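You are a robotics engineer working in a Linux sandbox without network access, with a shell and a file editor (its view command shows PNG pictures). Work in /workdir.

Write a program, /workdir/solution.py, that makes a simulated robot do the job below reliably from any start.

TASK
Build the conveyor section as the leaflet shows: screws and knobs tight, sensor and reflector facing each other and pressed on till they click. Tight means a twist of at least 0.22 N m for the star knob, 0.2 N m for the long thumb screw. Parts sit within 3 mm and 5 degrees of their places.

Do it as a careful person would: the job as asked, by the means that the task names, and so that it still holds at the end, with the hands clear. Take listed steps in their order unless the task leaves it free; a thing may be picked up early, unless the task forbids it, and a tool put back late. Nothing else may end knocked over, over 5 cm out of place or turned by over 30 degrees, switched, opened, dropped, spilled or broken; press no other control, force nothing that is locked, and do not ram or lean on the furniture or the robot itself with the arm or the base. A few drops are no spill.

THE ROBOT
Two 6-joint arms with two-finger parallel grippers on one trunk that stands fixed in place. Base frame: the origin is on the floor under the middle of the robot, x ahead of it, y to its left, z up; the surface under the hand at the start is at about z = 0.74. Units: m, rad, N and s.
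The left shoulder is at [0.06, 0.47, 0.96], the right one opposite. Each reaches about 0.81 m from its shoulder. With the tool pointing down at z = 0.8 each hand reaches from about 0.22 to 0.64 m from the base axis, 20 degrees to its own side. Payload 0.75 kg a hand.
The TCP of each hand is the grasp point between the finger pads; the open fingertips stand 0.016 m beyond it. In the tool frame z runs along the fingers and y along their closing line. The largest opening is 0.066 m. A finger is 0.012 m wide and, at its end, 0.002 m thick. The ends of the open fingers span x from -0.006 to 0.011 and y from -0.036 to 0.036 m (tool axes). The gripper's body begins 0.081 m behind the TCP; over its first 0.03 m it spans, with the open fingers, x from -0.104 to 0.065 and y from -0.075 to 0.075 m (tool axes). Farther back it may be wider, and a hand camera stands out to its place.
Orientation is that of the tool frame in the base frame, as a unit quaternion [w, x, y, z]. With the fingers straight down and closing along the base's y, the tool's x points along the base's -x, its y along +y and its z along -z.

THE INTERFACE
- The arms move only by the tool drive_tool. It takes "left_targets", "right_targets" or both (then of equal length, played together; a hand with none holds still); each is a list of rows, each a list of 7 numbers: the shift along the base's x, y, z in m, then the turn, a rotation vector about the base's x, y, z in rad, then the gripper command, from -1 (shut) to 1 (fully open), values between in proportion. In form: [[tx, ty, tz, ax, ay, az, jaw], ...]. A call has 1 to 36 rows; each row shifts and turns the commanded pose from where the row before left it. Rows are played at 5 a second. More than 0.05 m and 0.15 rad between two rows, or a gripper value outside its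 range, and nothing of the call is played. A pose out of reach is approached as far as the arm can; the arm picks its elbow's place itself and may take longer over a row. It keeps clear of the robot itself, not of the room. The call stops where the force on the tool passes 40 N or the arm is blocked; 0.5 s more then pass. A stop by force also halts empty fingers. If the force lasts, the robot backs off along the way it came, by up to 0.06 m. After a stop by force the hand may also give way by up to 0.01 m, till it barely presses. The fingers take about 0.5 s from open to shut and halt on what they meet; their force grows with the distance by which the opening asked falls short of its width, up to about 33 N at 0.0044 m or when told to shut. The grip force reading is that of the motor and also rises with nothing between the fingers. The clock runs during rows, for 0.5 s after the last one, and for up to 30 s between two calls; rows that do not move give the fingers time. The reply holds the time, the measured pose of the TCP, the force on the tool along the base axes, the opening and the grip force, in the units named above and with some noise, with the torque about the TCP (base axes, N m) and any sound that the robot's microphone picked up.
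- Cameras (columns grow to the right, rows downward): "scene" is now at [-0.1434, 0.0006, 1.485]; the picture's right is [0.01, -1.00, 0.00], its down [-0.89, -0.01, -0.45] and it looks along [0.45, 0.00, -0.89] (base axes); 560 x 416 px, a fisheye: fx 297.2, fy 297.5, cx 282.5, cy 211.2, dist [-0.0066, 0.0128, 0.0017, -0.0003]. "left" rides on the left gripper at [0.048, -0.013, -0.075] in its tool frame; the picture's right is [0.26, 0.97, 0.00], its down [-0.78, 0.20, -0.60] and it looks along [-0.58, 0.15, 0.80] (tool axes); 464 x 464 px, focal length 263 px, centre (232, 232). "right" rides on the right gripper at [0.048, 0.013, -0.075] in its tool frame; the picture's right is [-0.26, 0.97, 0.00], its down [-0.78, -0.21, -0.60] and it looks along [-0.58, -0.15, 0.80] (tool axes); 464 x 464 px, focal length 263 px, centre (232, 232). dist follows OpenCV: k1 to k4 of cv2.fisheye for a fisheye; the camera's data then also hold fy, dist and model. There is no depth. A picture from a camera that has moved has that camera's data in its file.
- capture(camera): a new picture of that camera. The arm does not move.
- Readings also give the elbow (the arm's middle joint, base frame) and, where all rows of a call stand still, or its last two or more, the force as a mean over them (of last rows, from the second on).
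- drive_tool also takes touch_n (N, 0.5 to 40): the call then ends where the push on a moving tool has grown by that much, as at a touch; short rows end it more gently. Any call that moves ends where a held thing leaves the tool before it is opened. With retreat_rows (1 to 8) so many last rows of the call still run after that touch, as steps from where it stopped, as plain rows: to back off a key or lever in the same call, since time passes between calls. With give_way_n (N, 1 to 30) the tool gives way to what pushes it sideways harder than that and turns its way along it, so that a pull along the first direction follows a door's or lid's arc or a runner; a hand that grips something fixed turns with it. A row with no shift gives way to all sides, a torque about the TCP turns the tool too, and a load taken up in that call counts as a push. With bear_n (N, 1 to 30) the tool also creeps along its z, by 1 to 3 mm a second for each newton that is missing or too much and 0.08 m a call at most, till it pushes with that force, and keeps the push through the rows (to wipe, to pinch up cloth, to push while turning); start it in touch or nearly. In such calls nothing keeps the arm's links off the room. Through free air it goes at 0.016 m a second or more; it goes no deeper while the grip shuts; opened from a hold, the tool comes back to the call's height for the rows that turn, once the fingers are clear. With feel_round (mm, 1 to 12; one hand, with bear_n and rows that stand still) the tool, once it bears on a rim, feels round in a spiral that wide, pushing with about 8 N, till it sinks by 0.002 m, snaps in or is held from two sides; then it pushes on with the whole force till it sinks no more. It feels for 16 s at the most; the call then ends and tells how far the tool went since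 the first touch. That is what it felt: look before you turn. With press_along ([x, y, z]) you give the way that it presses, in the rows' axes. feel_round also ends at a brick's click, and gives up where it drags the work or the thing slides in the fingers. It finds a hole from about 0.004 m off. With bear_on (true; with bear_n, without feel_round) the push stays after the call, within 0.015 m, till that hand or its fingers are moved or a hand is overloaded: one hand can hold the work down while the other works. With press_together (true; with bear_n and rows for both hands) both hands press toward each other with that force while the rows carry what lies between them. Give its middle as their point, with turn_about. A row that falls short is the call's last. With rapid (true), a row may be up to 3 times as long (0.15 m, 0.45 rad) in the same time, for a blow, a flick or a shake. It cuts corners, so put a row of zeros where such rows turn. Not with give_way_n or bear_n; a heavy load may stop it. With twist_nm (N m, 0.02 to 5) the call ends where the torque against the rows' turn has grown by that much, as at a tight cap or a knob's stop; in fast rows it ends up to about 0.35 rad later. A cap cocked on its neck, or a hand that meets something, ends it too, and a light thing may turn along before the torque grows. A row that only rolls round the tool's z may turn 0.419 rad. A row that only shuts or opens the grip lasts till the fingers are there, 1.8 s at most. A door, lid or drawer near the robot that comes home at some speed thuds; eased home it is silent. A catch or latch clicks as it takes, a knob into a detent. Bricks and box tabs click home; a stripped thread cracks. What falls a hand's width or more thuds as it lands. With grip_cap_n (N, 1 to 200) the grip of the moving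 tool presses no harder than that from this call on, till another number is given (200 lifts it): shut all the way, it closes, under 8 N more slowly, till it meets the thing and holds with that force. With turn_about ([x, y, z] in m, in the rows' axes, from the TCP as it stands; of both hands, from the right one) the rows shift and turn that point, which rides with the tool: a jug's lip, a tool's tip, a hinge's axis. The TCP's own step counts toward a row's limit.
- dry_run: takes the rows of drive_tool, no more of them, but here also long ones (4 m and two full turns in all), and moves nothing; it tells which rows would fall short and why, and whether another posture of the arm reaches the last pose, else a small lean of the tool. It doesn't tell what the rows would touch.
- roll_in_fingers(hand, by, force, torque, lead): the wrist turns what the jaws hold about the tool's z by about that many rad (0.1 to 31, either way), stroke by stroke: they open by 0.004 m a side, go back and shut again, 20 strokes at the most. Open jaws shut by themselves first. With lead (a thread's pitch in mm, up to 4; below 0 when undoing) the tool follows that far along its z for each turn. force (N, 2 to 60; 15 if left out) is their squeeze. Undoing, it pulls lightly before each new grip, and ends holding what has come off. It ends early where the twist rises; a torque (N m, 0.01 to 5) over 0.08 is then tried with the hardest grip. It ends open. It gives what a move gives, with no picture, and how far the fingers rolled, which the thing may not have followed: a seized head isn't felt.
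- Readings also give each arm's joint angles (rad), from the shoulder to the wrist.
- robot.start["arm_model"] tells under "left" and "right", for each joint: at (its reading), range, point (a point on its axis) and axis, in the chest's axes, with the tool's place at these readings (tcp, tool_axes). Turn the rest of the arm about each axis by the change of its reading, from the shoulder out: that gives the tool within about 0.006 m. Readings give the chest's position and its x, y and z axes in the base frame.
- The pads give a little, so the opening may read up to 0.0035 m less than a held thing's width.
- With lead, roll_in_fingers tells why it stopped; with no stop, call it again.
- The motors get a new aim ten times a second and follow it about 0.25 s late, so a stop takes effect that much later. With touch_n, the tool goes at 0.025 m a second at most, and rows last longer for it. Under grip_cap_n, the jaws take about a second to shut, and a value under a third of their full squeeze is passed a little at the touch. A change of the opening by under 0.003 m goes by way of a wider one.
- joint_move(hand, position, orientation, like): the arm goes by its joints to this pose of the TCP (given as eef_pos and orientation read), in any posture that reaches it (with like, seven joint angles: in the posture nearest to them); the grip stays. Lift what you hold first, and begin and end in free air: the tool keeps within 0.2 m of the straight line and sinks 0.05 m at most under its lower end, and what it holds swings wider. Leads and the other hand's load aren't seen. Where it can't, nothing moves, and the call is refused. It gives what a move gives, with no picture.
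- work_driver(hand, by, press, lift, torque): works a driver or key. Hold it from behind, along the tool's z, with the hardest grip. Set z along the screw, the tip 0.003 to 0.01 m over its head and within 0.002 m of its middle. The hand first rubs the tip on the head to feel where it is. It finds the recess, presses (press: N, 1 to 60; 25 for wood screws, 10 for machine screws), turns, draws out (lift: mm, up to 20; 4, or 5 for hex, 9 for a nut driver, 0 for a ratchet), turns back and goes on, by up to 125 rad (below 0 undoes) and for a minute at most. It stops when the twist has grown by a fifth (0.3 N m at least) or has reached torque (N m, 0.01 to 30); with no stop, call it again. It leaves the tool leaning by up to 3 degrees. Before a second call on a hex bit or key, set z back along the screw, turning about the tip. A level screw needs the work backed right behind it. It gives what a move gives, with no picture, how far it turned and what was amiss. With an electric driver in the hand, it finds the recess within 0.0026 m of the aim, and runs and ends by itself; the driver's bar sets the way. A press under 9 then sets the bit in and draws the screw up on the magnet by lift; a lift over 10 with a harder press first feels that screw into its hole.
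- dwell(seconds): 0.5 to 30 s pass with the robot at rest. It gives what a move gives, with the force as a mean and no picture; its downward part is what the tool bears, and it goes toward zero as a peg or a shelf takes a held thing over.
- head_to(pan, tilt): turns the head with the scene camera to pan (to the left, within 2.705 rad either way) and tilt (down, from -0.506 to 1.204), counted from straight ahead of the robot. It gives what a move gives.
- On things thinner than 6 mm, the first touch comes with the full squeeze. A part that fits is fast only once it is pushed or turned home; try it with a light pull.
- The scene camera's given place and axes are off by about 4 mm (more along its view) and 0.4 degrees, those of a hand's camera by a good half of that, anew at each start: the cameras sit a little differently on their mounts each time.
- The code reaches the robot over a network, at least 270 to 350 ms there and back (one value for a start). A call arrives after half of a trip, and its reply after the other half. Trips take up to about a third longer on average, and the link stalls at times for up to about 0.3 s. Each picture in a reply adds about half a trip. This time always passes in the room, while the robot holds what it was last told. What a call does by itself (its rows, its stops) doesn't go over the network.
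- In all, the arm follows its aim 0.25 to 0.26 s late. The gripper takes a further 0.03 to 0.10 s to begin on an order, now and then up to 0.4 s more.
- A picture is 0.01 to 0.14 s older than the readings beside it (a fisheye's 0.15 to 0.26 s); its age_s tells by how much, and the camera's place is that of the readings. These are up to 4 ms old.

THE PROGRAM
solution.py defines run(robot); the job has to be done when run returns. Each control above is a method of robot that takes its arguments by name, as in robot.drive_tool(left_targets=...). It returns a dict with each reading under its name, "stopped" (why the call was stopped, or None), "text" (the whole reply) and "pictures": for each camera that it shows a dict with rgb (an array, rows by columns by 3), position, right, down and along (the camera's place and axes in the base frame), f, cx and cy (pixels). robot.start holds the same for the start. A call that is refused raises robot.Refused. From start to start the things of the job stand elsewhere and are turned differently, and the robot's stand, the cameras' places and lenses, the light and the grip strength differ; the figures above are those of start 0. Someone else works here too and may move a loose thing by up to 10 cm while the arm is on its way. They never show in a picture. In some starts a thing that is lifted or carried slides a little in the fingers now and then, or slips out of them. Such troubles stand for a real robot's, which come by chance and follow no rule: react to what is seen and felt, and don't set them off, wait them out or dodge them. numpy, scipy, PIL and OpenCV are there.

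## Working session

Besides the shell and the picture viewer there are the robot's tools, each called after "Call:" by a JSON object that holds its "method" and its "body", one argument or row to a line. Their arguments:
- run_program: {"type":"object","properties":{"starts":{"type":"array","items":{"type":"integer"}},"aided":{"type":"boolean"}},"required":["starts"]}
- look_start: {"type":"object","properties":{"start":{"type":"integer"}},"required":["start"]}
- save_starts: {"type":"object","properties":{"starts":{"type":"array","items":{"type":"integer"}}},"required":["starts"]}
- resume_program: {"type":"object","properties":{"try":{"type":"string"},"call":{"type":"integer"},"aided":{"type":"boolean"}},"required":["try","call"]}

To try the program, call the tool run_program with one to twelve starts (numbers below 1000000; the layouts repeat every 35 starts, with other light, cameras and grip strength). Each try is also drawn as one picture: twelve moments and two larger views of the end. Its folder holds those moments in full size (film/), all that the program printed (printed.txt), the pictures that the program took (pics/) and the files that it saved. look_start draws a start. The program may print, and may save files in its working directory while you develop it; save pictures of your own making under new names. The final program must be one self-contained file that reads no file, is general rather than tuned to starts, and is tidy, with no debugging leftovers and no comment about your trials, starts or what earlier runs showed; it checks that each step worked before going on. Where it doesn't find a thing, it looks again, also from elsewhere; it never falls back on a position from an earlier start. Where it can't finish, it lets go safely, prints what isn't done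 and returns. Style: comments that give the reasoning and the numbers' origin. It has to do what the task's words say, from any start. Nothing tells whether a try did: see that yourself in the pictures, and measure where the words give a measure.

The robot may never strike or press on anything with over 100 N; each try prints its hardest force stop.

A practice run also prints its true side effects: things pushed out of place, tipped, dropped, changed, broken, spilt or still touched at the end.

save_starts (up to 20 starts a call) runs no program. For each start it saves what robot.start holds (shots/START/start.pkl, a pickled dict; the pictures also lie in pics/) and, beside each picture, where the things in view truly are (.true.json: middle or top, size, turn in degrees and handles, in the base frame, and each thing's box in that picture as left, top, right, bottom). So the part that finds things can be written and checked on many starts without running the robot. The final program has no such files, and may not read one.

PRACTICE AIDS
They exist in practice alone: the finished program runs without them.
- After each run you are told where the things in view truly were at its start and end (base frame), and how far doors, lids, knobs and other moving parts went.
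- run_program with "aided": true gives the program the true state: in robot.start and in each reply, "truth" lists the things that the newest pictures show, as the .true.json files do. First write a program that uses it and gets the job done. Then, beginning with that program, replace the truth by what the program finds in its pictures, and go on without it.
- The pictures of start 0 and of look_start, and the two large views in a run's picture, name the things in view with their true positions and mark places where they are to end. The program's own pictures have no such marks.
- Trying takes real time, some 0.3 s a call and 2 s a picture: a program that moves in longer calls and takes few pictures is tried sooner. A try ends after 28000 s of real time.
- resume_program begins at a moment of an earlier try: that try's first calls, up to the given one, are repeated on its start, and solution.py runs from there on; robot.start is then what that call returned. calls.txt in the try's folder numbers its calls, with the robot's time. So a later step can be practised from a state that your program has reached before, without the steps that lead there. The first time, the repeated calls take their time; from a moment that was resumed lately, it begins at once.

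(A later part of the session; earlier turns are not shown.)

View /workdir/dev/m.png

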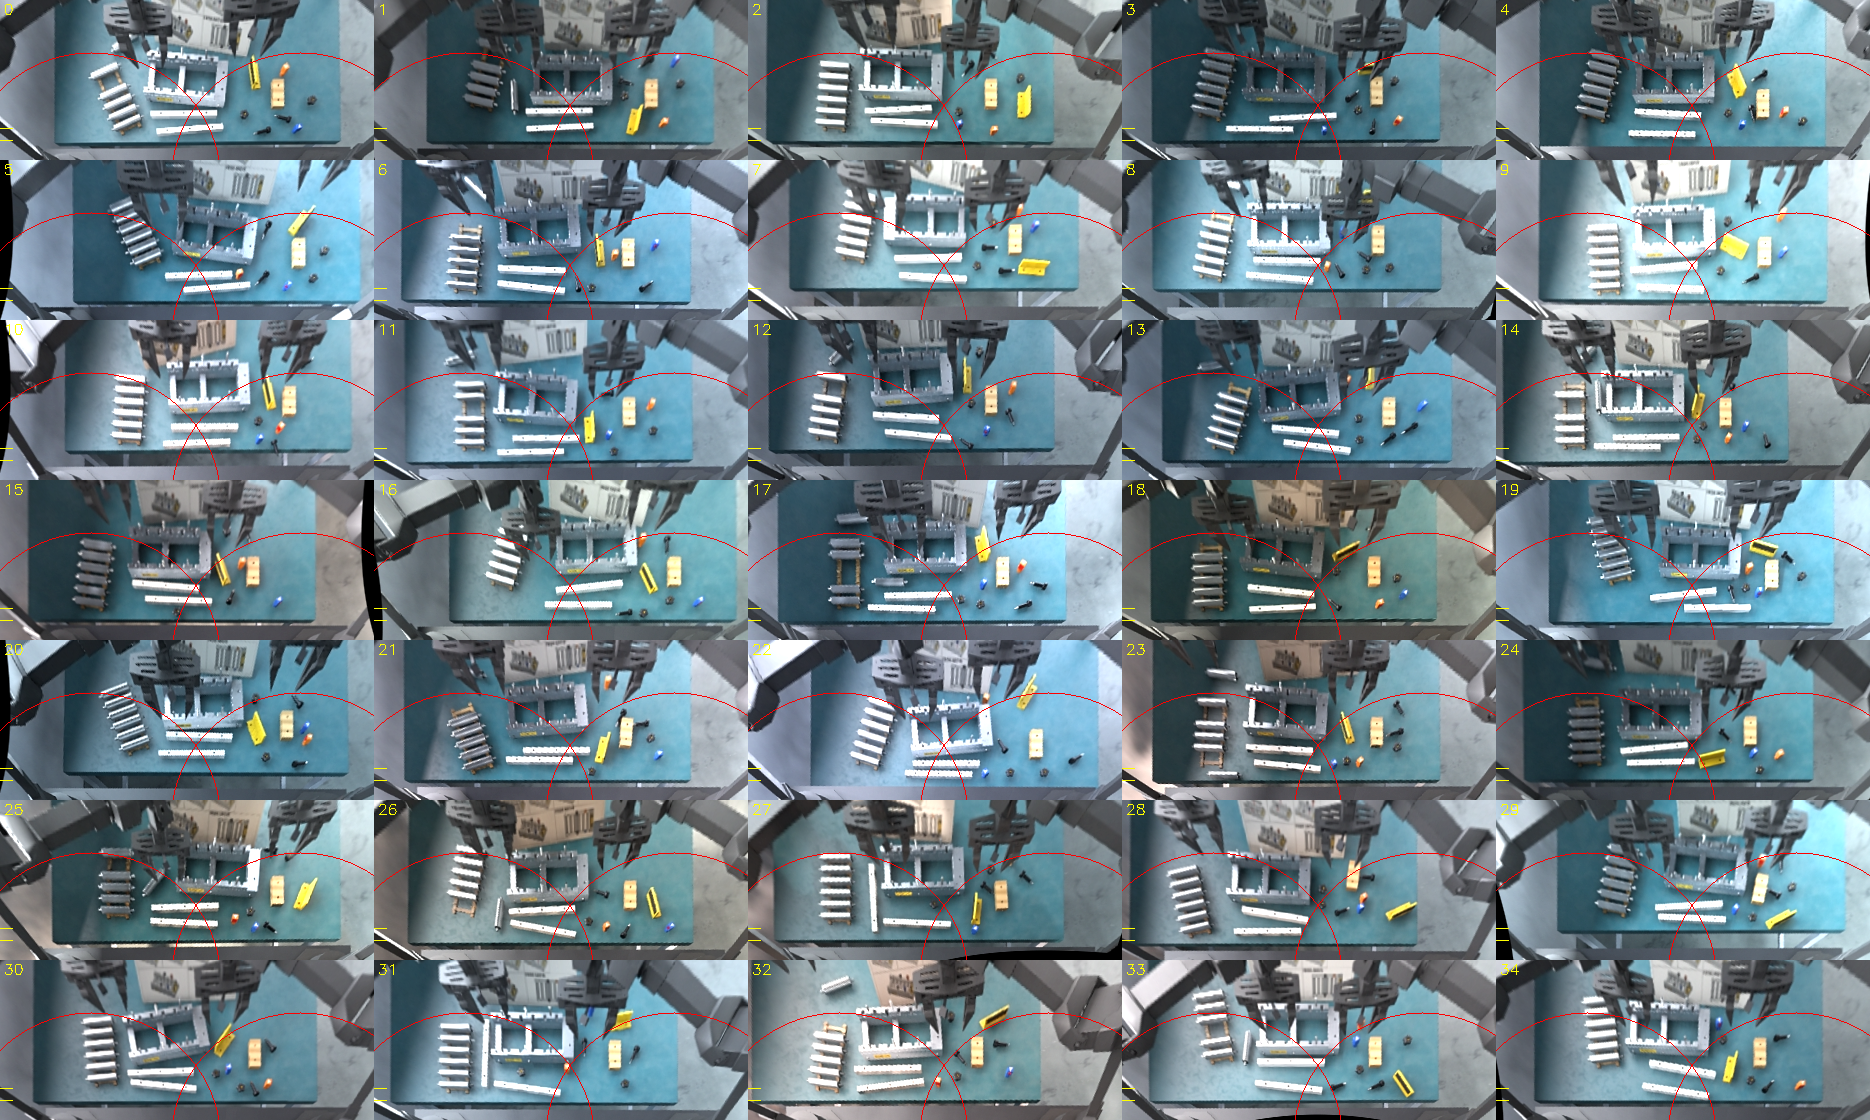

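```bash
cd /workdir; ls; ls dev; cat dev/base.py dev/kin.py
```

```text
dev
pics
runs
shots
solution.py
start0
base.py
crop.py
e1.py
e2.py
e3.py
e4.py
e5.py
e6.py
f1.py
f2.pkl
f2.py
f3.pkl
f3.py
f4.py
f5.py
f6.py
f7.py
f8.py
kin.py
kin0.py
m.png
mont.py
plot.py
summ.py
summ2.py
vis0.py
import numpy as np, cv2, pickle, os, math
from scipy.spatial.transform import Rotation as Rot
np.set_printoptions(precision=4, suppress=True, linewidth=160)
def qR(q): return Rot.from_quat([q[1],q[2],q[3],q[0]]).as_matrix()
def rv(v): return Rot.from_rotvec(v).as_matrix()
def Rz(a): return rv([0,0,a])
DOWN=np.diag([-1.,1,-1])
class B:
    def __init__(s,robot):
        s.r=robot; s.last=robot.start; s.jaw={'left':1.,'right':1.}; s.log=[]
    def pose(s,h): return np.array(s.last[h+'_eef_pos']), qR(s.last[h+'_orientation'])
    def move(s,h,p,R,jaw=None,step=0.04,rstep=0.13,tail=0,**kw):
        p0,R0=s.pose(h)
        if jaw is not None: s.jaw[h]=jaw
        d=np.array(p)-p0; w=Rot.from_matrix(R@R0.T).as_rotvec()
        n=max(1,int(np.ceil(max(np.linalg.norm(d)/step,np.linalg.norm(w)/rstep))))
        rows=[[*(d/n),*(w/n),s.jaw[h]]]*n+[[0]*6+[s.jaw[h]]]*tail
        for i in range(0,len(rows),36):
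            s.last=s.r.drive_tool(**{h+'_targets':[list(map(float,r)) for r in rows[i:i+36]]},**kw)
            if s.last['stopped']: print('STOP',s.last['stopped']); break
        p1,R1=s.pose(h)
        print(h,'move',np.array(p),'err',(p1-p)*1000,np.degrees(Rot.from_matrix(R1@R.T).as_rotvec()),'F',s.last[h+'_wrist_force'],'pics',list(s.last.get('pictures',{})))
        return s.last
    def cap(s,c):
        o=s.r.capture(camera=c); s.log.append(o); return o
    def save(s,name='log.pkl'):
        pickle.dump(s.log,open(name,'wb'))
SIDE={'left':-1,'right':1}
def Ry(a): return rv([0,a,0])
def shoulder(h): return np.array([0.06,-0.47*SIDE[h],0.96])
def fk(h,q,full=False):
    s=SIDE[h]; p=shoulder(h); P=[];A=[]
    R=Rz(s*q[0]); P.append(p);A.append(np.array([0,0,s*1.]))
    P.append(p);A.append(R[:,1]); R=R@Ry(q[1]); p=p+R@[0.0595,0,0.3]
    P.append(p);A.append(R[:,1]); R=R@Ry(q[3]); p=p+R@[0,0,0.3]
    P.append(p);A.append(s*R[:,2]); R=R@Rz(s*q[4])
    P.append(p);A.append(R[:,1]); R=R@Ry(q[5])
    P.append(p);A.append(s*R[:,2]); R=R@Rz(s*q[6]); p=p+R@[0,0,0.1997]
    return (p,R,np.array(P),np.array(A)) if full else (p,R)
def ik(h,p,R):
    s=SIDE[h]; w=np.asarray(p)-R[:,2]*0.1997-shoulder(h)
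    d=np.linalg.norm(w); L=math.hypot(0.0595,0.3); off=math.atan2(0.0595,0.3)
    if d>L+0.3-1e-4: return None
    a0=math.atan2(w[1],w[0]); r=math.hypot(w[0],w[1])
    bend=math.acos((d*d-L*L-0.09)/(2*L*0.3))
    q1=math.atan2(r,w[2])-math.atan2(0.3*math.sin(bend),L+0.3*math.cos(bend))-off
    q3=bend+off
    M=(Rz(a0)@Ry(q1+q3)).T@R
    q5=math.acos(np.clip(M[2,2],-1,1)); a4=math.atan2(M[1,2],M[0,2]); a6=math.atan2(M[2,1],-M[2,0])
    return np.array([s*a0,q1,0,q3,s*a4,q5,s*a6])
def reach(h,p,R): return np.linalg.norm(np.asarray(p)-R[:,2]*0.1997-shoulder(h))
IX=[0,1,3,4,5,6]
def jac(h,q):
    p,R,P,A=fk(h,q,True); return p,R,np.vstack([np.cross(A,p-P).T,A.T])
def qread(h,rd):
    q=np.array(rd[h+'_joint angles'],float); p,R,J=jac(h,q)
    r=np.r_[(np.array(rd[h+'_eef_pos'])-p)/5e-5,Rot.from_matrix(qR(rd[h+'_orientation'])@R.T).as_rotvec()/6e-4,np.zeros(6)]
    A=np.vstack([J[:3]/5e-5,J[3:]/6e-4,np.eye(6)/4e-4]); q[IX]+=np.linalg.lstsq(A,r,rcond=None)[0]; return q
```

```bash
cd /workdir; cat dev/vis0.py dev/f1.py dev/f3.py dev/f4.py
```

```text
def T4(R=np.eye(3),p=(0,0,0)):
    T=np.eye(4); T[:3,:3]=R; T[:3,3]=p; return T
def inv(T): return T4(T[:3,:3].T,-T[:3,:3].T@T[:3,3])
def app(T,P): return np.asarray(P)@T[:3,:3].T+T[:3,3]
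def unit(v):
    v=np.asarray(v,float); return v/np.maximum(np.linalg.norm(v,axis=-1,keepdims=True),1e-12)
class Shape:
    def __init__(s,step=0.004):
        s.step=step; s.P=[]; s.D=[]; s.boxes=[]; s.cyls=[]; s.tag=[]; s.n=0
    def line(s,a,b,n=None):
        a=np.array(a,float)/1000;b=np.array(b,float)/1000
        n=n or max(1,int(round(np.linalg.norm(b-a)/s.step)))
        for t in (np.arange(n)+0.5)/n:
            s.P.append(a+(b-a)*t); s.D.append(unit(b-a))
    def path(s,pts):
        for a,b in zip(pts[:-1],pts[1:]): s.line(a,b)
    def ring(s,c,r,n=12):
        for a in np.arange(n)*2*np.pi/n:
            s.P.append((np.array(c)+[r*np.cos(a),r*np.sin(a),0])/1000); s.D.append(np.array([-np.sin(a),np.cos(a),0]))
    def box(s,a,b): s.boxes.append((np.minimum(a,b)/1000,np.maximum(a,b)/1000))
    def cyl(s,x,y,z0,z1,r,n=None): s.cyls.append((x/1000,y/1000,z0/1000,z1/1000,r/1000,n or max(2,int(round((z1-z0)/1000/s.step)))))
    def done(s):
        s.P=np.array(s.P).reshape(-1,3); s.D=np.array(s.D).reshape(-1,3); return s
    def samples(s,eye):
        P=[s.P];D=[s.D]
        for x,y,z0,z1,r,n in s.cyls:
            d=eye[:2]-[x,y]; L=np.linalg.norm(d); a0=np.arctan2(d[1],d[0]); da=np.arccos(min(r/max(L,1e-9),1))
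            z=z0+(np.arange(n)+0.5)/n*(z1-z0)
            for a in (a0-da,a0+da):
                P.append(np.c_[np.full(n,x+r*np.cos(a)),np.full(n,y+r*np.sin(a)),z]); D.append(np.tile([0,0,1.],(n,1)))
        return np.vstack(P),np.vstack(D)
    def hidden(s,P,eye,m=0.0004):
        d=eye-P; d=np.where(np.abs(d)<1e-9,1e-9,d); hid=np.zeros(len(P),bool)
        if s.boxes:
            lo=np.array([b[0] for b in s.boxes])+m; hi=np.array([b[1] for b in s.boxes])-m
            t0=(lo[None]-P[:,None])/d[:,None]; t1=(hi[None]-P[:,None])/d[:,None]
            a=np.minimum(t0,t1).max(2); b=np.maximum(t0,t1).min(2)
            hid|=((np.maximum(a,0)<np.minimum(b,1))).any(1)
        if s.cyls:
            C=np.array(s.cyls); ox=P[:,0:1]-C[:,0]; oy=P[:,1:2]-C[:,1]
            A=(d[:,0:1]**2+d[:,1:2]**2); Bq=ox*d[:,0:1]+oy*d[:,1:2]; Cq=ox**2+oy**2-(C[:,4]-m)**2
            disc=Bq**2-A*Cq; sq=np.sqrt(np.maximum(disc,0))
            tz0=(C[:,2]+m-P[:,2:3])/d[:,2:3]; tz1=(C[:,3]-m-P[:,2:3])/d[:,2:3]
            a=np.maximum(np.maximum((-Bq-sq)/A,np.minimum(tz0,tz1)),0); b=np.minimum(np.minimum((-Bq+sq)/A,np.maximum(tz0,tz1)),1)
            hid|=((disc>0)&(a<b)).any(1)
        return hid
class View:
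    def __init__(s,pic):
        s.rgb=pic['rgb']; s.f=pic['f']; s.fy=pic.get('fy',s.f); s.c=np.array([pic['cx'],pic['cy']])-0.5; s.dist=pic.get('dist')
        R=np.c_[pic['right'],pic['down'],pic['along']]; U,_,V=np.linalg.svd(R); s.T=T4(U@V,pic['position'])
        s.h,s.w=s.rgb.shape[:2]; s.mask=np.zeros((s.h,s.w),np.uint8)
        g=np.sqrt(s.rgb.astype(np.float32)/255+0.01)
        g=cv2.GaussianBlur(g,(0,0),0.7)
        s.gx=cv2.Sobel(g,-1,1,0,scale=1/8); s.gy=cv2.Sobel(g,-1,0,1,scale=1/8)
    def px(s,P):
        z=np.maximum(P[...,2:],1e-3)
        if s.dist is None: return P[...,:2]/z*s.f+s.c
        r=np.maximum(np.linalg.norm(P[...,:2],axis=-1,keepdims=True),1e-9); t=np.arctan2(r,P[...,2:]); k=s.dist
        return P[...,:2]/r*t*(1+k[0]*t**2+k[1]*t**4+k[2]*t**6+k[3]*t**8)*[s.f,s.fy]+s.c
    def free(s,x):
        i=np.round(x).astype(int); ok=(i[:,0]>1)&(i[:,0]<s.w-2)&(i[:,1]>1)&(i[:,1]<s.h-2)
        ok[ok]=s.mask[i[ok,1],i[ok,0]]==0
        return ok
    def edges(s,shape,Tcm):
        eye=inv(Tcm)[:3,3]; P,D=shape.samples(eye); Pc=app(Tcm,P); x=s.px(Pc)
        idx=np.flatnonzero(s.free(x)&(Pc[:,2]>0.02)); idx=idx[~shape.hidden(P[idx],eye)]
        t=unit(s.px(Pc[idx]+1e-4*D[idx]@Tcm[:3,:3].T)-x[idx])
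        return idx,P[idx],x[idx],np.c_[-t[:,1],t[:,0]]
    def profile(s,x,n,L,dt=0.5):
        o=np.arange(-L,L+1e-6,dt,dtype=np.float32); t=np.c_[n[:,1],-n[:,0]]; gx=0;gy=0
        for k in (-1.2,0,1.2):
            X=((x+k*t)[:,None]+n[:,None]*o[None,:,None]).astype(np.float32)
            gx=gx+cv2.remap(s.gx,X,None,cv2.INTER_LINEAR); gy=gy+cv2.remap(s.gy,X,None,cv2.INTER_LINEAR)
        gn=np.linalg.norm(gx*n[:,0,None,None]+gy*n[:,1,None,None],axis=2)/3
        gt=np.linalg.norm(gx*t[:,0,None,None]+gy*t[:,1,None,None],axis=2)/3
        g=np.maximum(gn-gt,0)
        return o,g
    def match(s,x,n,L):
        o,g=s.profile(x,n,L+1)
        pk=(g[:,1:-1]>g[:,:-2])&(g[:,1:-1]>=g[:,2:])
        q=g[:,1:-1]**2/(g[:,1:-1]**2+0.02**2)*pk
        k=np.argmax(q*np.exp(-0.5*(o[1:-1]/(0.6*L))**2),1); r=np.arange(len(x))
        a,b,c=g[r,k],g[r,k+1],g[r,k+2]
        return o[k+1]+0.25*(a-c)/np.minimum(a-2*b+c,-1e-9)*(q[r,k]>0),q[r,k]
def twist(d): return T4(rv(d[3:]),d[:3])
def refine(v,shape,Tcm,Ls=(6,4,3,2,1.5,1.5),prior=(0.01,0.05)):
    T0=Tcm
    for L in Ls:
        idx,P,x,n=v.edges(shape,Tcm)
        if len(idx)<10: return Tcm,0,0
        off,w=v.match(x,n,L); Pc=app(Tcm,P)
        Jp=np.stack([((v.px(Pc+1e-5*e)-x)*n).sum(1)/1e-5 for e in np.eye(3)],1)
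        J=np.c_[Jp,np.cross(Pc,Jp)]
        E=T0@inv(Tcm); e0=np.r_[E[:3,3],Rot.from_matrix(E[:3,:3]).as_rotvec()]
        W0=np.diag(1/np.repeat(prior,3)**2)*L*L; d=np.zeros(6)
        for _ in range(4):
            r=off-J@d; ww=w/(1+(r/(0.4*L))**2)
            d=np.linalg.solve((J.T*ww)@J+W0,(J.T*ww)@off+W0@e0)
        Tcm=twist(d)@Tcm
    return Tcm,float(np.mean(w*np.exp(-0.5*((off-J@d)/0.8)**2))),len(idx)
def coarse(v,shape,Tcm,span=30,rolls=(-4,-2,0,2,4),top=4):
    if not hasattr(v,'maps'):
        M=[]
        for a in np.arange(8)*np.pi/8:
            gn=np.linalg.norm(v.gx*np.cos(a)+v.gy*np.sin(a),axis=2); gt=np.linalg.norm(-v.gx*np.sin(a)+v.gy*np.cos(a),axis=2)
            g=np.maximum(gn-1.5*gt,0); g=g*g/(g*g+0.02**2); g=cv2.GaussianBlur(g.astype(np.float32),(0,0),2.0); g[v.mask>0]=g[v.mask==0].mean()
            M.append(g)
        v.maps=np.array(M)
    idx,P,x,n=v.edges(shape,Tcm); sel=slice(None,None,max(1,len(idx)//250)); P=P[sel]; n=n[sel]
    Pc=app(Tcm,P); a=np.arange(-span,span+1,3)/v.f
    W=np.array([[i,j,np.radians(r)] for i in a for j in a for r in rolls]); Rs=Rot.from_rotvec(W).as_matrix()
    X=np.round(v.px(np.einsum('kij,nj->kni',Rs,Pc))).astype(int)
    o=np.round(np.arctan2(n[:,1],n[:,0])/(np.pi/8)).astype(int)%8
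    sc=v.maps[o[None],np.clip(X[...,1],0,v.h-1),np.clip(X[...,0],0,v.w-1)].mean(1)
    out=[]
    for _ in range(top):
        k=np.argmax(sc); out.append(T4(Rs[k])@Tcm); sc[np.linalg.norm((W-W[k])[:,:2],axis=1)<7/v.f]=-1
    return out
def draw(v,shape,Tcm,sc=2,im=None,col=(0,0,255)):
    if im is None: im=cv2.resize(v.rgb[...,::-1],None,fx=sc,fy=sc,interpolation=cv2.INTER_CUBIC)
    idx,P,x,n=v.edges(shape,Tcm)
    for p in x: cv2.circle(im,tuple(np.round((p+0.5)*sc-0.5).astype(int)),1,col,-1)
    return im
FP=dict(u0=-173,u1=173,ut=119,vo=84,vi=62,vs=79,zt=52,zs=40,zb=6,s0=-152,sp=50,sw=4.5,sc=8,zc=46,pv=73,p1=-127,p2=-27,p3=73,pz1=72,pz2=88,pz3=88,pr=4,pr2=4,
        ca=-152,cb=-27,cw=10,cz=28,cz0=8,eu=123,ez=40,hu=150,hv=35,hr=4)
def frame_shape(q):
    g=type('G',(),q); s=Shape(0.005)
    for m in (-1,1):
        vo,vi,vs=m*g.vo,m*g.vi,m*g.vs
        s.box([g.u0,vi,g.zb],[g.u1,vo,g.zs]); s.box([g.u0,vs,g.zs-2],[g.ut,vo,g.zt])
        L=lambda a,b,n: s.line(a,b,n)
        L([g.u0,vo,g.zt],[g.ut,vo,g.zt],50); L([g.u0,vo,g.zb],[g.u1,vo,g.zb],30); L([g.u0,vi,g.zb],[g.eu,vi,g.zb],30)
        L([g.ut,vo,g.zs],[g.u1,vo,g.zs],10)
        for u in (g.u0,g.ut):
            L([u,vi,g.zt],[u,vo,g.zt],5)
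        for w in (vi,vo):
            L([g.u0,w,g.zb],[g.u0,w,g.zt],8); L([g.ut,w,g.zs],[g.ut,w,g.zt],3)
        L([g.u1,vo,g.zb],[g.u1,vo,g.zs],6)
        prev=g.u0; pb=g.u0
        for k in range(6):
            u=g.s0+k*g.sp
            L([prev,vi,g.zt],[u-g.sc,vi,g.zt],3 if k==0 else 7); s.box([prev,vi,g.zs-2],[u-g.sc,vo,g.zt]); s.box([pb,vi,g.zs-2],[u-g.sw,vo,g.zc]); prev=u+g.sc; pb=u+g.sw
            L([u-g.sc,vs,g.zt],[u+g.sc,vs,g.zt],3); L([u-g.sw,vi,g.zs],[u+g.sw,vi,g.zs],2)
            for e in (-1,1):
                L([u+e*g.sc,vi,g.zt],[u+e*g.sc,vs,g.zt],4); L([u+e*g.sw,vi,g.zc],[u+e*g.sw,vs,g.zc],3)
                L([u+e*g.sc,vi,g.zt],[u+e*g.sw,vi,g.zc],2); L([u+e*g.sw,vi,g.zs],[u+e*g.sw,vi,g.zc],1)
        L([prev,vi,g.zt],[g.ut,vi,g.zt],3); s.box([prev,vi,g.zs-2],[g.ut,vo,g.zt])
        for u,z,r in ((g.p1,g.pz1,g.pr),(g.p2,g.pz2,g.pr2),(g.p3,g.pz3,g.pr)):
            s.cyl(u,m*g.pv,g.zt,z-0.8,r,6); s.ring([u,m*g.pv,z-0.5],r-0.3,8)
        s.ring([g.hu,m*g.hv,g.ez],g.hr)
    for u in (g.ca,g.cb):
        s.box([u-g.cw,-g.vi,g.cz0],[u+g.cw,g.vi,g.cz])
        for e in (-1,1):
            s.line([u+e*g.cw,-g.vi,g.cz],[u+e*g.cw,g.vi,g.cz],24); s.line([u+e*g.cw,-g.vi,g.cz0],[u+e*g.cw,g.vi,g.cz0],12)
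    s.box([g.eu,-g.vi-1,g.cz0],[g.u1,g.vi+1,g.ez])
    s.line([g.eu,-g.vi,g.ez],[g.eu,g.vi,g.ez],24); s.line([g.u1,-g.vo,g.ez],[g.u1,g.vo,g.ez],32)
    return s.done()
import json,glob
def loadpic(f):
    p=json.load(open(f[:-4]+'.json')); p['rgb']=cv2.imread(f)[...,::-1].copy(); return p
def fmask(v,h):
    if h=='left': pl=[[(0,140),(160,140),(162,175),(0,440)],[(300,190),(330,185),(464,245),(464,464),(350,464),(305,250)]]
    else: pl=[[(464,140),(304,140),(302,175),(464,440)],[(164,190),(134,185),(0,245),(0,464),(114,464),(159,250)]]
    for p in pl: cv2.fillPoly(v.mask,[np.array(p)],1)
TR={0:(0.506,0.044,-96),1:(0.5,-0.008,-90),3:(0.504,0.14,-92),7:(0.569,0.083,89)}
if 0:
  S=frame_shape(FP); ims=[]
  for f in ['runs/004_start0/pics/015_left.png','runs/006_start0/pics/007_left.png','runs/005_start0/pics/012_right.png','runs/005_start0/pics/014_right.png']:
    v=View(loadpic(f)); fmask(v,f[:-4].split('_')[-1]); t=TR[0]
    Tw=T4(Rz(np.radians(t[2])),[t[0],t[1],0.74]); T0=inv(v.T)@Tw
    res=[refine(v,S,T) for T in coarse(v,S,T0)]; T,sc,n=max(res,key=lambda r:r[1])
    E=Tw@inv(T); print([round(r[1],2) for r in res],n,(E[:3,3]-v.T[:3,3])*1000,np.degrees(Rot.from_matrix(E[:3,:3]@v.T[:3,:3].T).as_rotvec()))
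    im=draw(v,S,T0,col=(0,255,0)); ims.append(draw(v,S,T,im=im)[:750])
  cv2.imwrite('dev/m.png',np.vstack([np.hstack(ims[:2]),np.hstack(ims[2:])]))
FP.update(ut=127,vo=88,vi=65.8,vs=80,zt=56,zs=41.3,zb=7.5,s0=-148,sp=50,sw=4.7,sc=7.5,zc=52,pv=77,p1=-123,p2=-23,p3=77,pz1=76.5,pz2=88,pz3=90.2,pr=3.75,pr2=3.6,ca=-155,cb=-23,cw=12,cz=25.5,cz0=9,eu=127,ez=42,hu=157,hv=36,hr=4)
S=frame_shape(FP); out=[]
for s in TR:
    log=pickle.load(open(f'runs/007_start{s}/log.pkl','rb')); t=TR[s]; Tw=T4(Rz(np.radians(t[2])),[t[0],t[1],0.74])
    for rd,cp in log[1:]:
        h=list(cp['pictures'])[0]; v=View(cp['pictures'][h]); fmask(v,h); T0=inv(v.T)@Tw
        res=[refine(v,S,T,Ls=(8,6,4,3,2,1.5,1.5)) for T in coarse(v,S,T0,top=6)]; T,sc,n=max(res,key=lambda r:r[1])
        T,sc,n=refine(v,S,T,Ls=(3,2,1.5,1.5),prior=(0.05,0.3))
        Tt=T4(qR(rd[h+'_orientation']),rd[h+'_eef_pos']); M=inv(Tt)@v.T
        E=Tw@inv(T)@inv(M); q=np.array(rd[h+'_joint angles']); q2=ik(h,E[:3,3],E[:3,:3])
        out.append(dict(s=s,h=h,q=q,Tt=Tt,M=M,Tcm=T,Tw=Tw,sc=sc,F=rd[h+'_wrist_force'],Tq=rd[h+'_ft_torque']))
        if s in (0,3): print(s,h[0],'%.2f'%sc,'dp',np.round((E[:3,3]-Tt[:3,3])*1000,1),'dR(tool)',np.round(np.degrees(Rot.from_matrix(Tt[:3,:3].T@E[:3,:3]).as_rotvec()),1),'dq',None if q2 is None else np.round(np.degrees(q2-q)[[0,1,3,4,5,6]],1),np.round(q[[0,1,3,4,5,6]],1))
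for h in SIDE: print(np.mean([o['M'] for o in out if o['h']==h],0))
print(np.round([o['sc'] for o in out],2))
pickle.dump(out,open('dev/f3.pkl','wb'))
from scipy.optimize import least_squares
out=pickle.load(open('dev/f3.pkl','rb'))
IX=[0,1,3,4,5,6]
def grav(h,q):
    p,R,P,A=fk(h,q,True)
    # rough masses: upper arm, forearm, wrist, hand
    pts=[(1,0.79,P[1]+(P[2]-P[1])*0.7),(2,0.74,P[2]+(P[3]-P[2])*0.55),(4,0.12,P[4]+R[:,2]*0.04),(5,0.6,P[4]+R[:,2]*0.11)]
    tau=np.zeros(6)
    for j in range(6):
        for k,m,c in pts:
            if k>=j or (k==2 and j==3 and 0): tau[j]+=A[j]@np.cross(c-P[j],[0,0,-9.81*m])
    return tau
for o in out: o['g']=grav(o['h'],o['q']); o['qq']=ik(o['h'],o['Tt'][:3,3],o['Tt'][:3,:3]); o['qq']=o['q']
keys=sorted({(o['s'],o['h']) for o in out}); ss=sorted({o['s'] for o in out})
def res(x,mode,show=False):
    r=[];E=[]
    for o in out:
        k=keys.index((o['s'],o['h'])); a=x[k*12:k*12+12]; f=x[96+3*ss.index(o['s']):][:3]; g=x[108:]
        q=o['q'].copy(); q[IX]+=a[:6]
        if mode: q[IX]+=g[:6]*o['g']
        p,R=fk(o['h'],q); C=T4(R,p)@o['M']@twist(a[6:])
        Tw=o['Tw']@T4(Rz(f[2]),[f[0],f[1],0])
        Cm=Tw@inv(o['Tcm']); c=np.array([0,0,0.15])
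        e=np.r_[(app(Cm,c)-app(C,c))*1000,np.degrees(Rot.from_matrix(Cm[:3,:3]@C[:3,:3].T).as_rotvec())]
        E.append(e); r+=list(e/[0.6,0.6,0.6,0.15,0.15,0.15])
    for k in range(8): r+=list(x[k*12:k*12+12]/np.r_[[0.04]*6,[0.0015]*3,[0.003]*3])
    r+=list(x[96:108]/np.tile([0.0003,0.0003,0.005],4))+list(x[108:]/0.02)
    return np.array(E) if show else np.array(r)
for mode in (0,1):
    x=np.zeros(114)
    for it in range(4):
        r=res(x,mode); J=np.stack([(res(x+1e-6*e,mode)-r)/1e-6 for e in np.eye(114)],1); x=x-np.linalg.lstsq(J,r,rcond=None)[0]
    E=res(x,mode,True); print('mode',mode,'rms',np.sqrt((E**2).mean(0)),'max',np.abs(E).max(0),'g',np.degrees(x[108:]))
    for k,kk in enumerate(keys): print(kk,np.round(np.degrees(x[k*12:k*12+6]),2),np.round(x[k*12+6:k*12+9]*1000,1),np.round(np.degrees(x[k*12+9:k*12+12]),2))
print(np.round(E[:18],1))
```

View /workdir/start0/pics/000_scene.png

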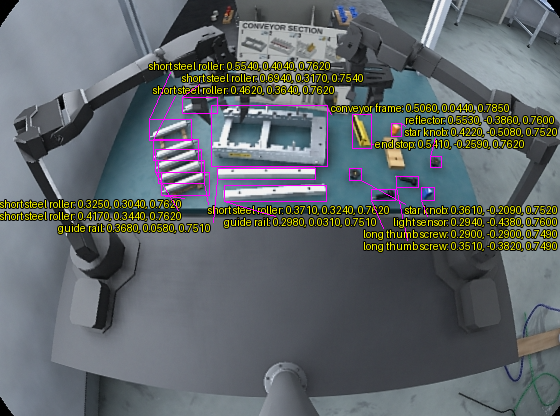

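```bash
cd /workdir; cat dev/mont.py dev/crop.py; ls runs/005_start0/pics | grep png | tr '\n' ' '; ls runs/004_start0/pics | grep png | tr '\n' ' '; python3 - <<'E'
import json,glob
for s in (0,7):
    t=json.load(open(f'shots/{s}/pics/000_scene.true.json'))
    t=t if isinstance(t,list) else t.get('things',t)
    for o in t: print(s,{k:v for k,v in o.items() if k not in('box',)})
    break
E
python3 dev/mont.py 3 1 1 runs/005_start0/pics/{023,028,033,038,043,051}_right.png
```

```text
import sys,cv2,numpy as np,os
# usage: mont.py cols scale rot files...
cols=int(sys.argv[1]); sc=float(sys.argv[2]); rot=int(sys.argv[3]); fs=sys.argv[4:]
ims=[]
for f in fs:
    im=cv2.imread(f)
    if rot: im=im[::-1,::-1].copy()
    im=cv2.resize(im,None,fx=sc,fy=sc,interpolation=cv2.INTER_CUBIC if sc>1 else cv2.INTER_AREA)
    cv2.putText(im,os.path.basename(f)[:-4],(3,14),0,0.5,(0,255,255),1)
    ims.append(im)
H=max(i.shape[0] for i in ims); W=max(i.shape[1] for i in ims)
ims=[cv2.copyMakeBorder(i,0,H-i.shape[0],0,W-i.shape[1],0) for i in ims]
while len(ims)%cols: ims.append(np.zeros_like(ims[0]))
cv2.imwrite('/workdir/dev/m.png',np.vstack([np.hstack(ims[i:i+cols]) for i in range(0,len(ims),cols)]))
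import sys,cv2,numpy as np
# crop.py file x0 y0 w h scale [file ...]  draws pixel ticks
a=sys.argv[1:]; ims=[]
while a:
    f,x0,y0,w,h,sc=a[0],*map(int,a[1:6]); a=a[6:]
    im=cv2.imread(f)[y0:y0+h,x0:x0+w]
    im=cv2.resize(im,None,fx=sc,fy=sc,interpolation=cv2.INTER_CUBIC)
    for x in range((x0+19)//20*20,x0+w,20):
        X=int((x-x0+0.5)*sc); cv2.line(im,(X,0),(X,8),(0,255,255),1); cv2.putText(im,str(x),(X-12,20),0,0.4,(0,255,255),1)
        for y in range((y0+19)//20*20,y0+h,20): cv2.circle(im,(X,int((y-y0+0.5)*sc)),1,(0,0,255),-1)
    for y in range((y0+19)//20*20,y0+h,20):
        Y=int((y-y0+0.5)*sc); cv2.line(im,(0,Y),(8,Y),(0,255,255),1); cv2.putText(im,str(y),(10,Y+4),0,0.4,(0,255,255),1)
    ims.append(im)
H=max(i.shape[0] for i in ims)
cv2.imwrite('/workdir/dev/m.png',np.hstack([cv2.copyMakeBorder(i,0,H-i.shape[0],0,4,0) for i in ims]))
000_left.png 000_right.png 000_scene.png 003_right.png 006_right.png 008_right.png 012_right.png 014_right.png 017_right.png 019_right.png 023_right.png 025_right.png 028_right.png 031_right.png 033_right.png 036_right.png 038_right.png 041_right.png 043_right.png 046_right.png 048_right.png 051_right.png 000_left.png 000_right.png 000_scene.png 003_left.png 006_left.png 008_left.png 010_left.png 013_left.png 015_left.png 017_left.png 020_left.png 022_left.png 026_scene.png 0 {'name': 'conveyor frame', 'centre': [0.506, 0.044, 0.785], 'size': [0.346, 0.176, 0.09], 'yaw': -96.0, 'tilt': 0, 'foot_top_z': [0.74, 0.83]}
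0 {'name': 'short steel roller', 'centre': [0.325, 0.304, 0.762], 'size': [0.156, 0.028, 0.028], 'yaw': -67.0, 'tilt': 3, 'foot_top_z': [0.747, 0.777]}
0 {'name': 'short steel roller', 'centre': [0.371, 0.324, 0.762], 'size': [0.156, 0.028, 0.028], 'yaw': -67.0, 'tilt': 3, 'foot_top_z': [0.747, 0.777]}
0 {'name': 'short steel roller', 'centre': [0.417, 0.344, 0.762], 'size': [0.156, 0.028, 0.028], 'yaw': -67.0, 'tilt': 3, 'foot_top_z': [0.747, 0.777]}
0 {'name': 'short steel roller', 'centre': [0.462, 0.364, 0.762], 'size': [0.156, 0.028, 0.028], 'yaw': -67.0, 'tilt': 3, 'foot_top_z': [0.747, 0.777]}
0 {'name': 'short steel roller', 'centre': [0.694, 0.317, 0.754], 'size': [0.156, 0.028, 0.028], 'yaw': 123.0, 'tilt': 0, 'foot_top_z': [0.74, 0.768]}
0 {'name': 'short steel roller', 'centre': [0.554, 0.404, 0.762], 'size': [0.156, 0.028, 0.028], 'yaw': -67.0, 'tilt': 3, 'foot_top_z': [0.747, 0.777]}
0 {'name': 'guide rail', 'centre': [0.298, 0.031, 0.751], 'size': [0.292, 0.022, 0.022], 'yaw': 94.0, 'tilt': 0, 'foot_top_z': [0.74, 0.762]}
0 {'name': 'guide rail', 'centre': [0.368, 0.058, 0.751], 'size': [0.292, 0.022, 0.022], 'yaw': -90.0, 'tilt': 0, 'foot_top_z': [0.74, 0.762]}
0 {'name': 'end stop', 'centre': [0.541, -0.259, 0.762], 'size': [0.04, 0.112, 0.044], 'yaw': -83.0, 'tilt': 0, 'foot_top_z': [0.74, 0.784]}
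0 {'name': 'star knob', 'centre': [0.361, -0.209, 0.752], 'size': [0.036, 0.036, 0.025], 'yaw': -5.0, 'tilt': 0, 'foot_top_z': [0.74, 0.765]}
0 {'name': 'star knob', 'centre': [0.422, -0.508, 0.752], 'size': [0.036, 0.036, 0.025], 'yaw': 144.0, 'tilt': 0, 'foot_top_z': [0.74, 0.765]}
0 {'name': 'long thumb screw', 'centre': [0.29, -0.29, 0.749], 'size': [0.026, 0.026, 0.071], 'yaw': 13.0, 'tilt': 82, 'foot_top_z': [0.729, 0.77]}
0 {'name': 'long thumb screw', 'centre': [0.351, -0.382, 0.749], 'size': [0.026, 0.026, 0.071], 'yaw': -19.0, 'tilt': 82, 'foot_top_z': [0.729, 0.77]}
0 {'name': 'light sensor', 'centre': [0.294, -0.438, 0.76], 'size': [0.024, 0.02, 0.04], 'yaw': -78.0, 'tilt': 0, 'foot_top_z': [0.74, 0.78]}
0 {'name': 'reflector', 'centre': [0.553, -0.386, 0.76], 'size': [0.024, 0.02, 0.04], 'yaw': 31.0, 'tilt': 0, 'foot_top_z': [0.74, 0.78]}
```

View /workdir/dev/m.png

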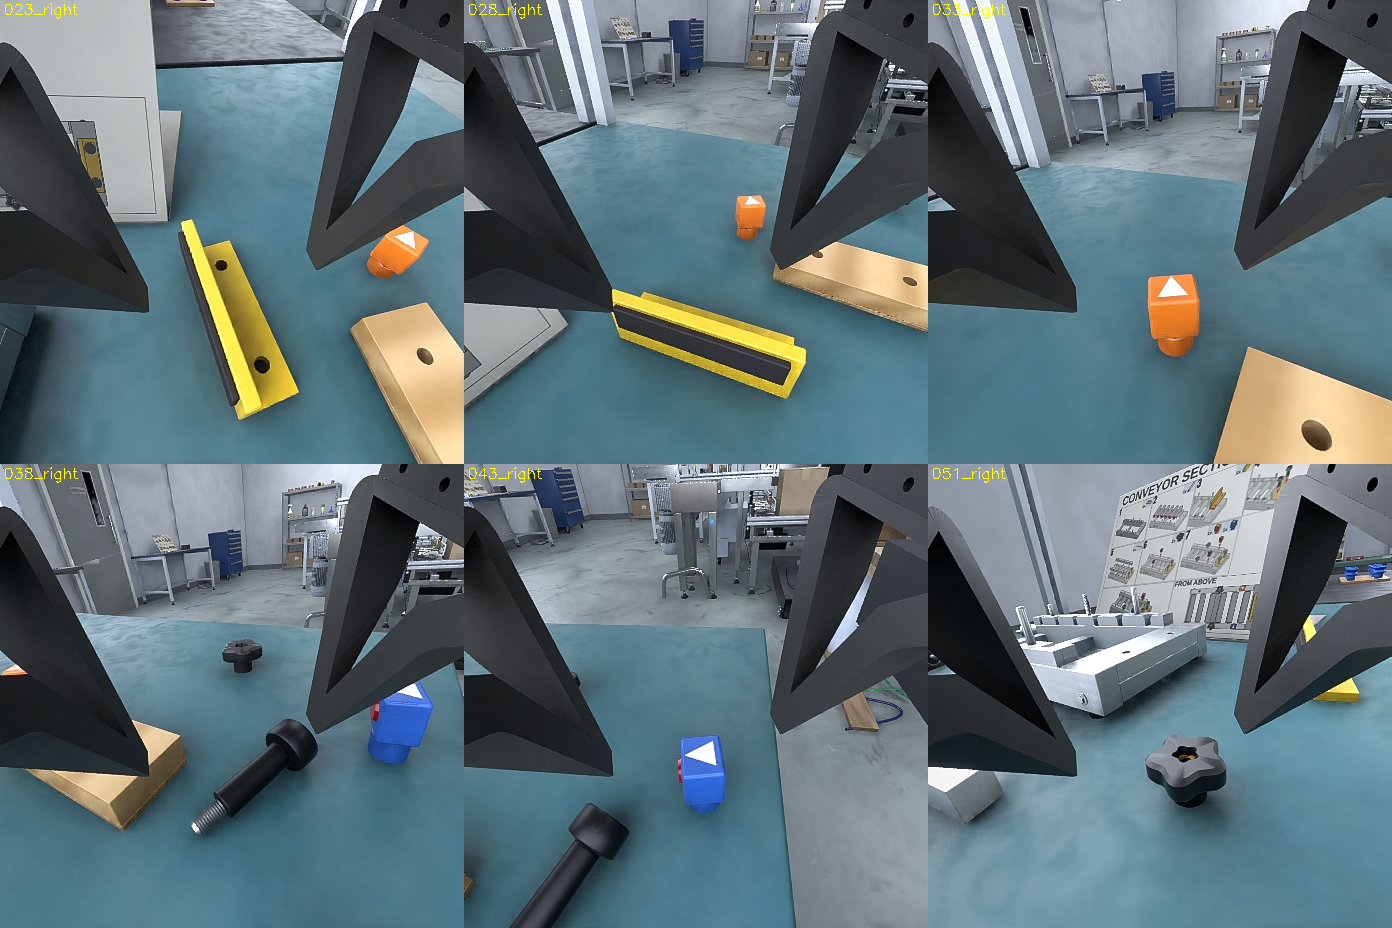

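```bash
cd /workdir; cat > /tmp/a.py <<'E'
import pickle,cv2,numpy as np
for s in (0,3):
    L=pickle.load(open(f'runs/008_start{s}/log.pkl','rb'))
    k=0
    for e in L:
        if len(e)>1 and isinstance(e[1],str) and e[1]=='pic':
            print(s,e[0],e[3]); cv2.imwrite(f'/tmp/f{s}_{e[0]}_{k%6}.png',e[2]['rgb'][...,::-1]); k+=1
E
python3 /tmp/a.py | tr '\n' ';'; python3 - <<'E'
import cv2,numpy as np
ims=[cv2.imread(f'/tmp/f0_left_{k}.png') for k in (0,2,5)]
ims=[(255*(i/255.)**0.6).astype(np.uint8) for i in ims]
for k,i in zip((0,2,5),ims): cv2.imwrite(f'/tmp/g{k}.png',i)
E
python3 dev/crop.py /tmp/g0.png 0 100 464 364 1 /tmp/g2.png 0 100 464 364 1 /tmp/g5.png 0 100 464 364 1
```

```text
0 left 0.0661;0 left 0.0533;0 left 0.0399;0 left 0.026;0 left 0.0128;0 left 0.0;0 right 0.0661;0 right 0.0531;0 right 0.0398;0 right 0.0262;0 right 0.0132;0 right 0.0;3 left 0.0656;3 left 0.0528;3 left 0.04;3 left 0.0258;3 left 0.013;3 left 0.0;3 right 0.066;3 right 0.0528;3 right 0.0398;3 right 0.0258;3 right 0.013;3 right 0.0;
```

View /workdir/dev/m.png

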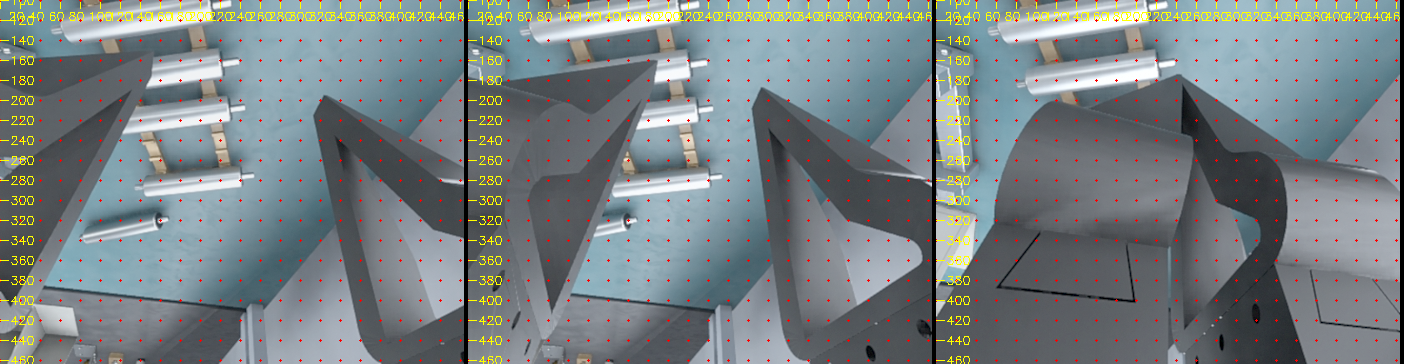

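```bash
cd /workdir; python3 - <<'E'
import cv2,numpy as np
for k in range(6):
    i=cv2.imread(f'/tmp/f0_left_{k}.png'); cv2.imwrite(f'/tmp/g{k}.png',(255*(i/255.)**0.55).astype(np.uint8))
E
sed -i 's/for x in range((x0+19)\/\/20\*20,x0+w,20):/for x in range((x0+19)\/\/20*20,x0+w,20):/; s/cv2.putText(im,str(x),(X-12,20),0,0.4,(0,255,255),1)/(sc>1 or x%40==0) and cv2.putText(im,str(x),(X-12,20),0,0.4,(0,255,255),1)/' dev/crop.py
python3 dev/crop.py /tmp/g3.png 0 140 464 324 2 /tmp/g1.png 130 140 220 100 3
```

```text
(no output)
```

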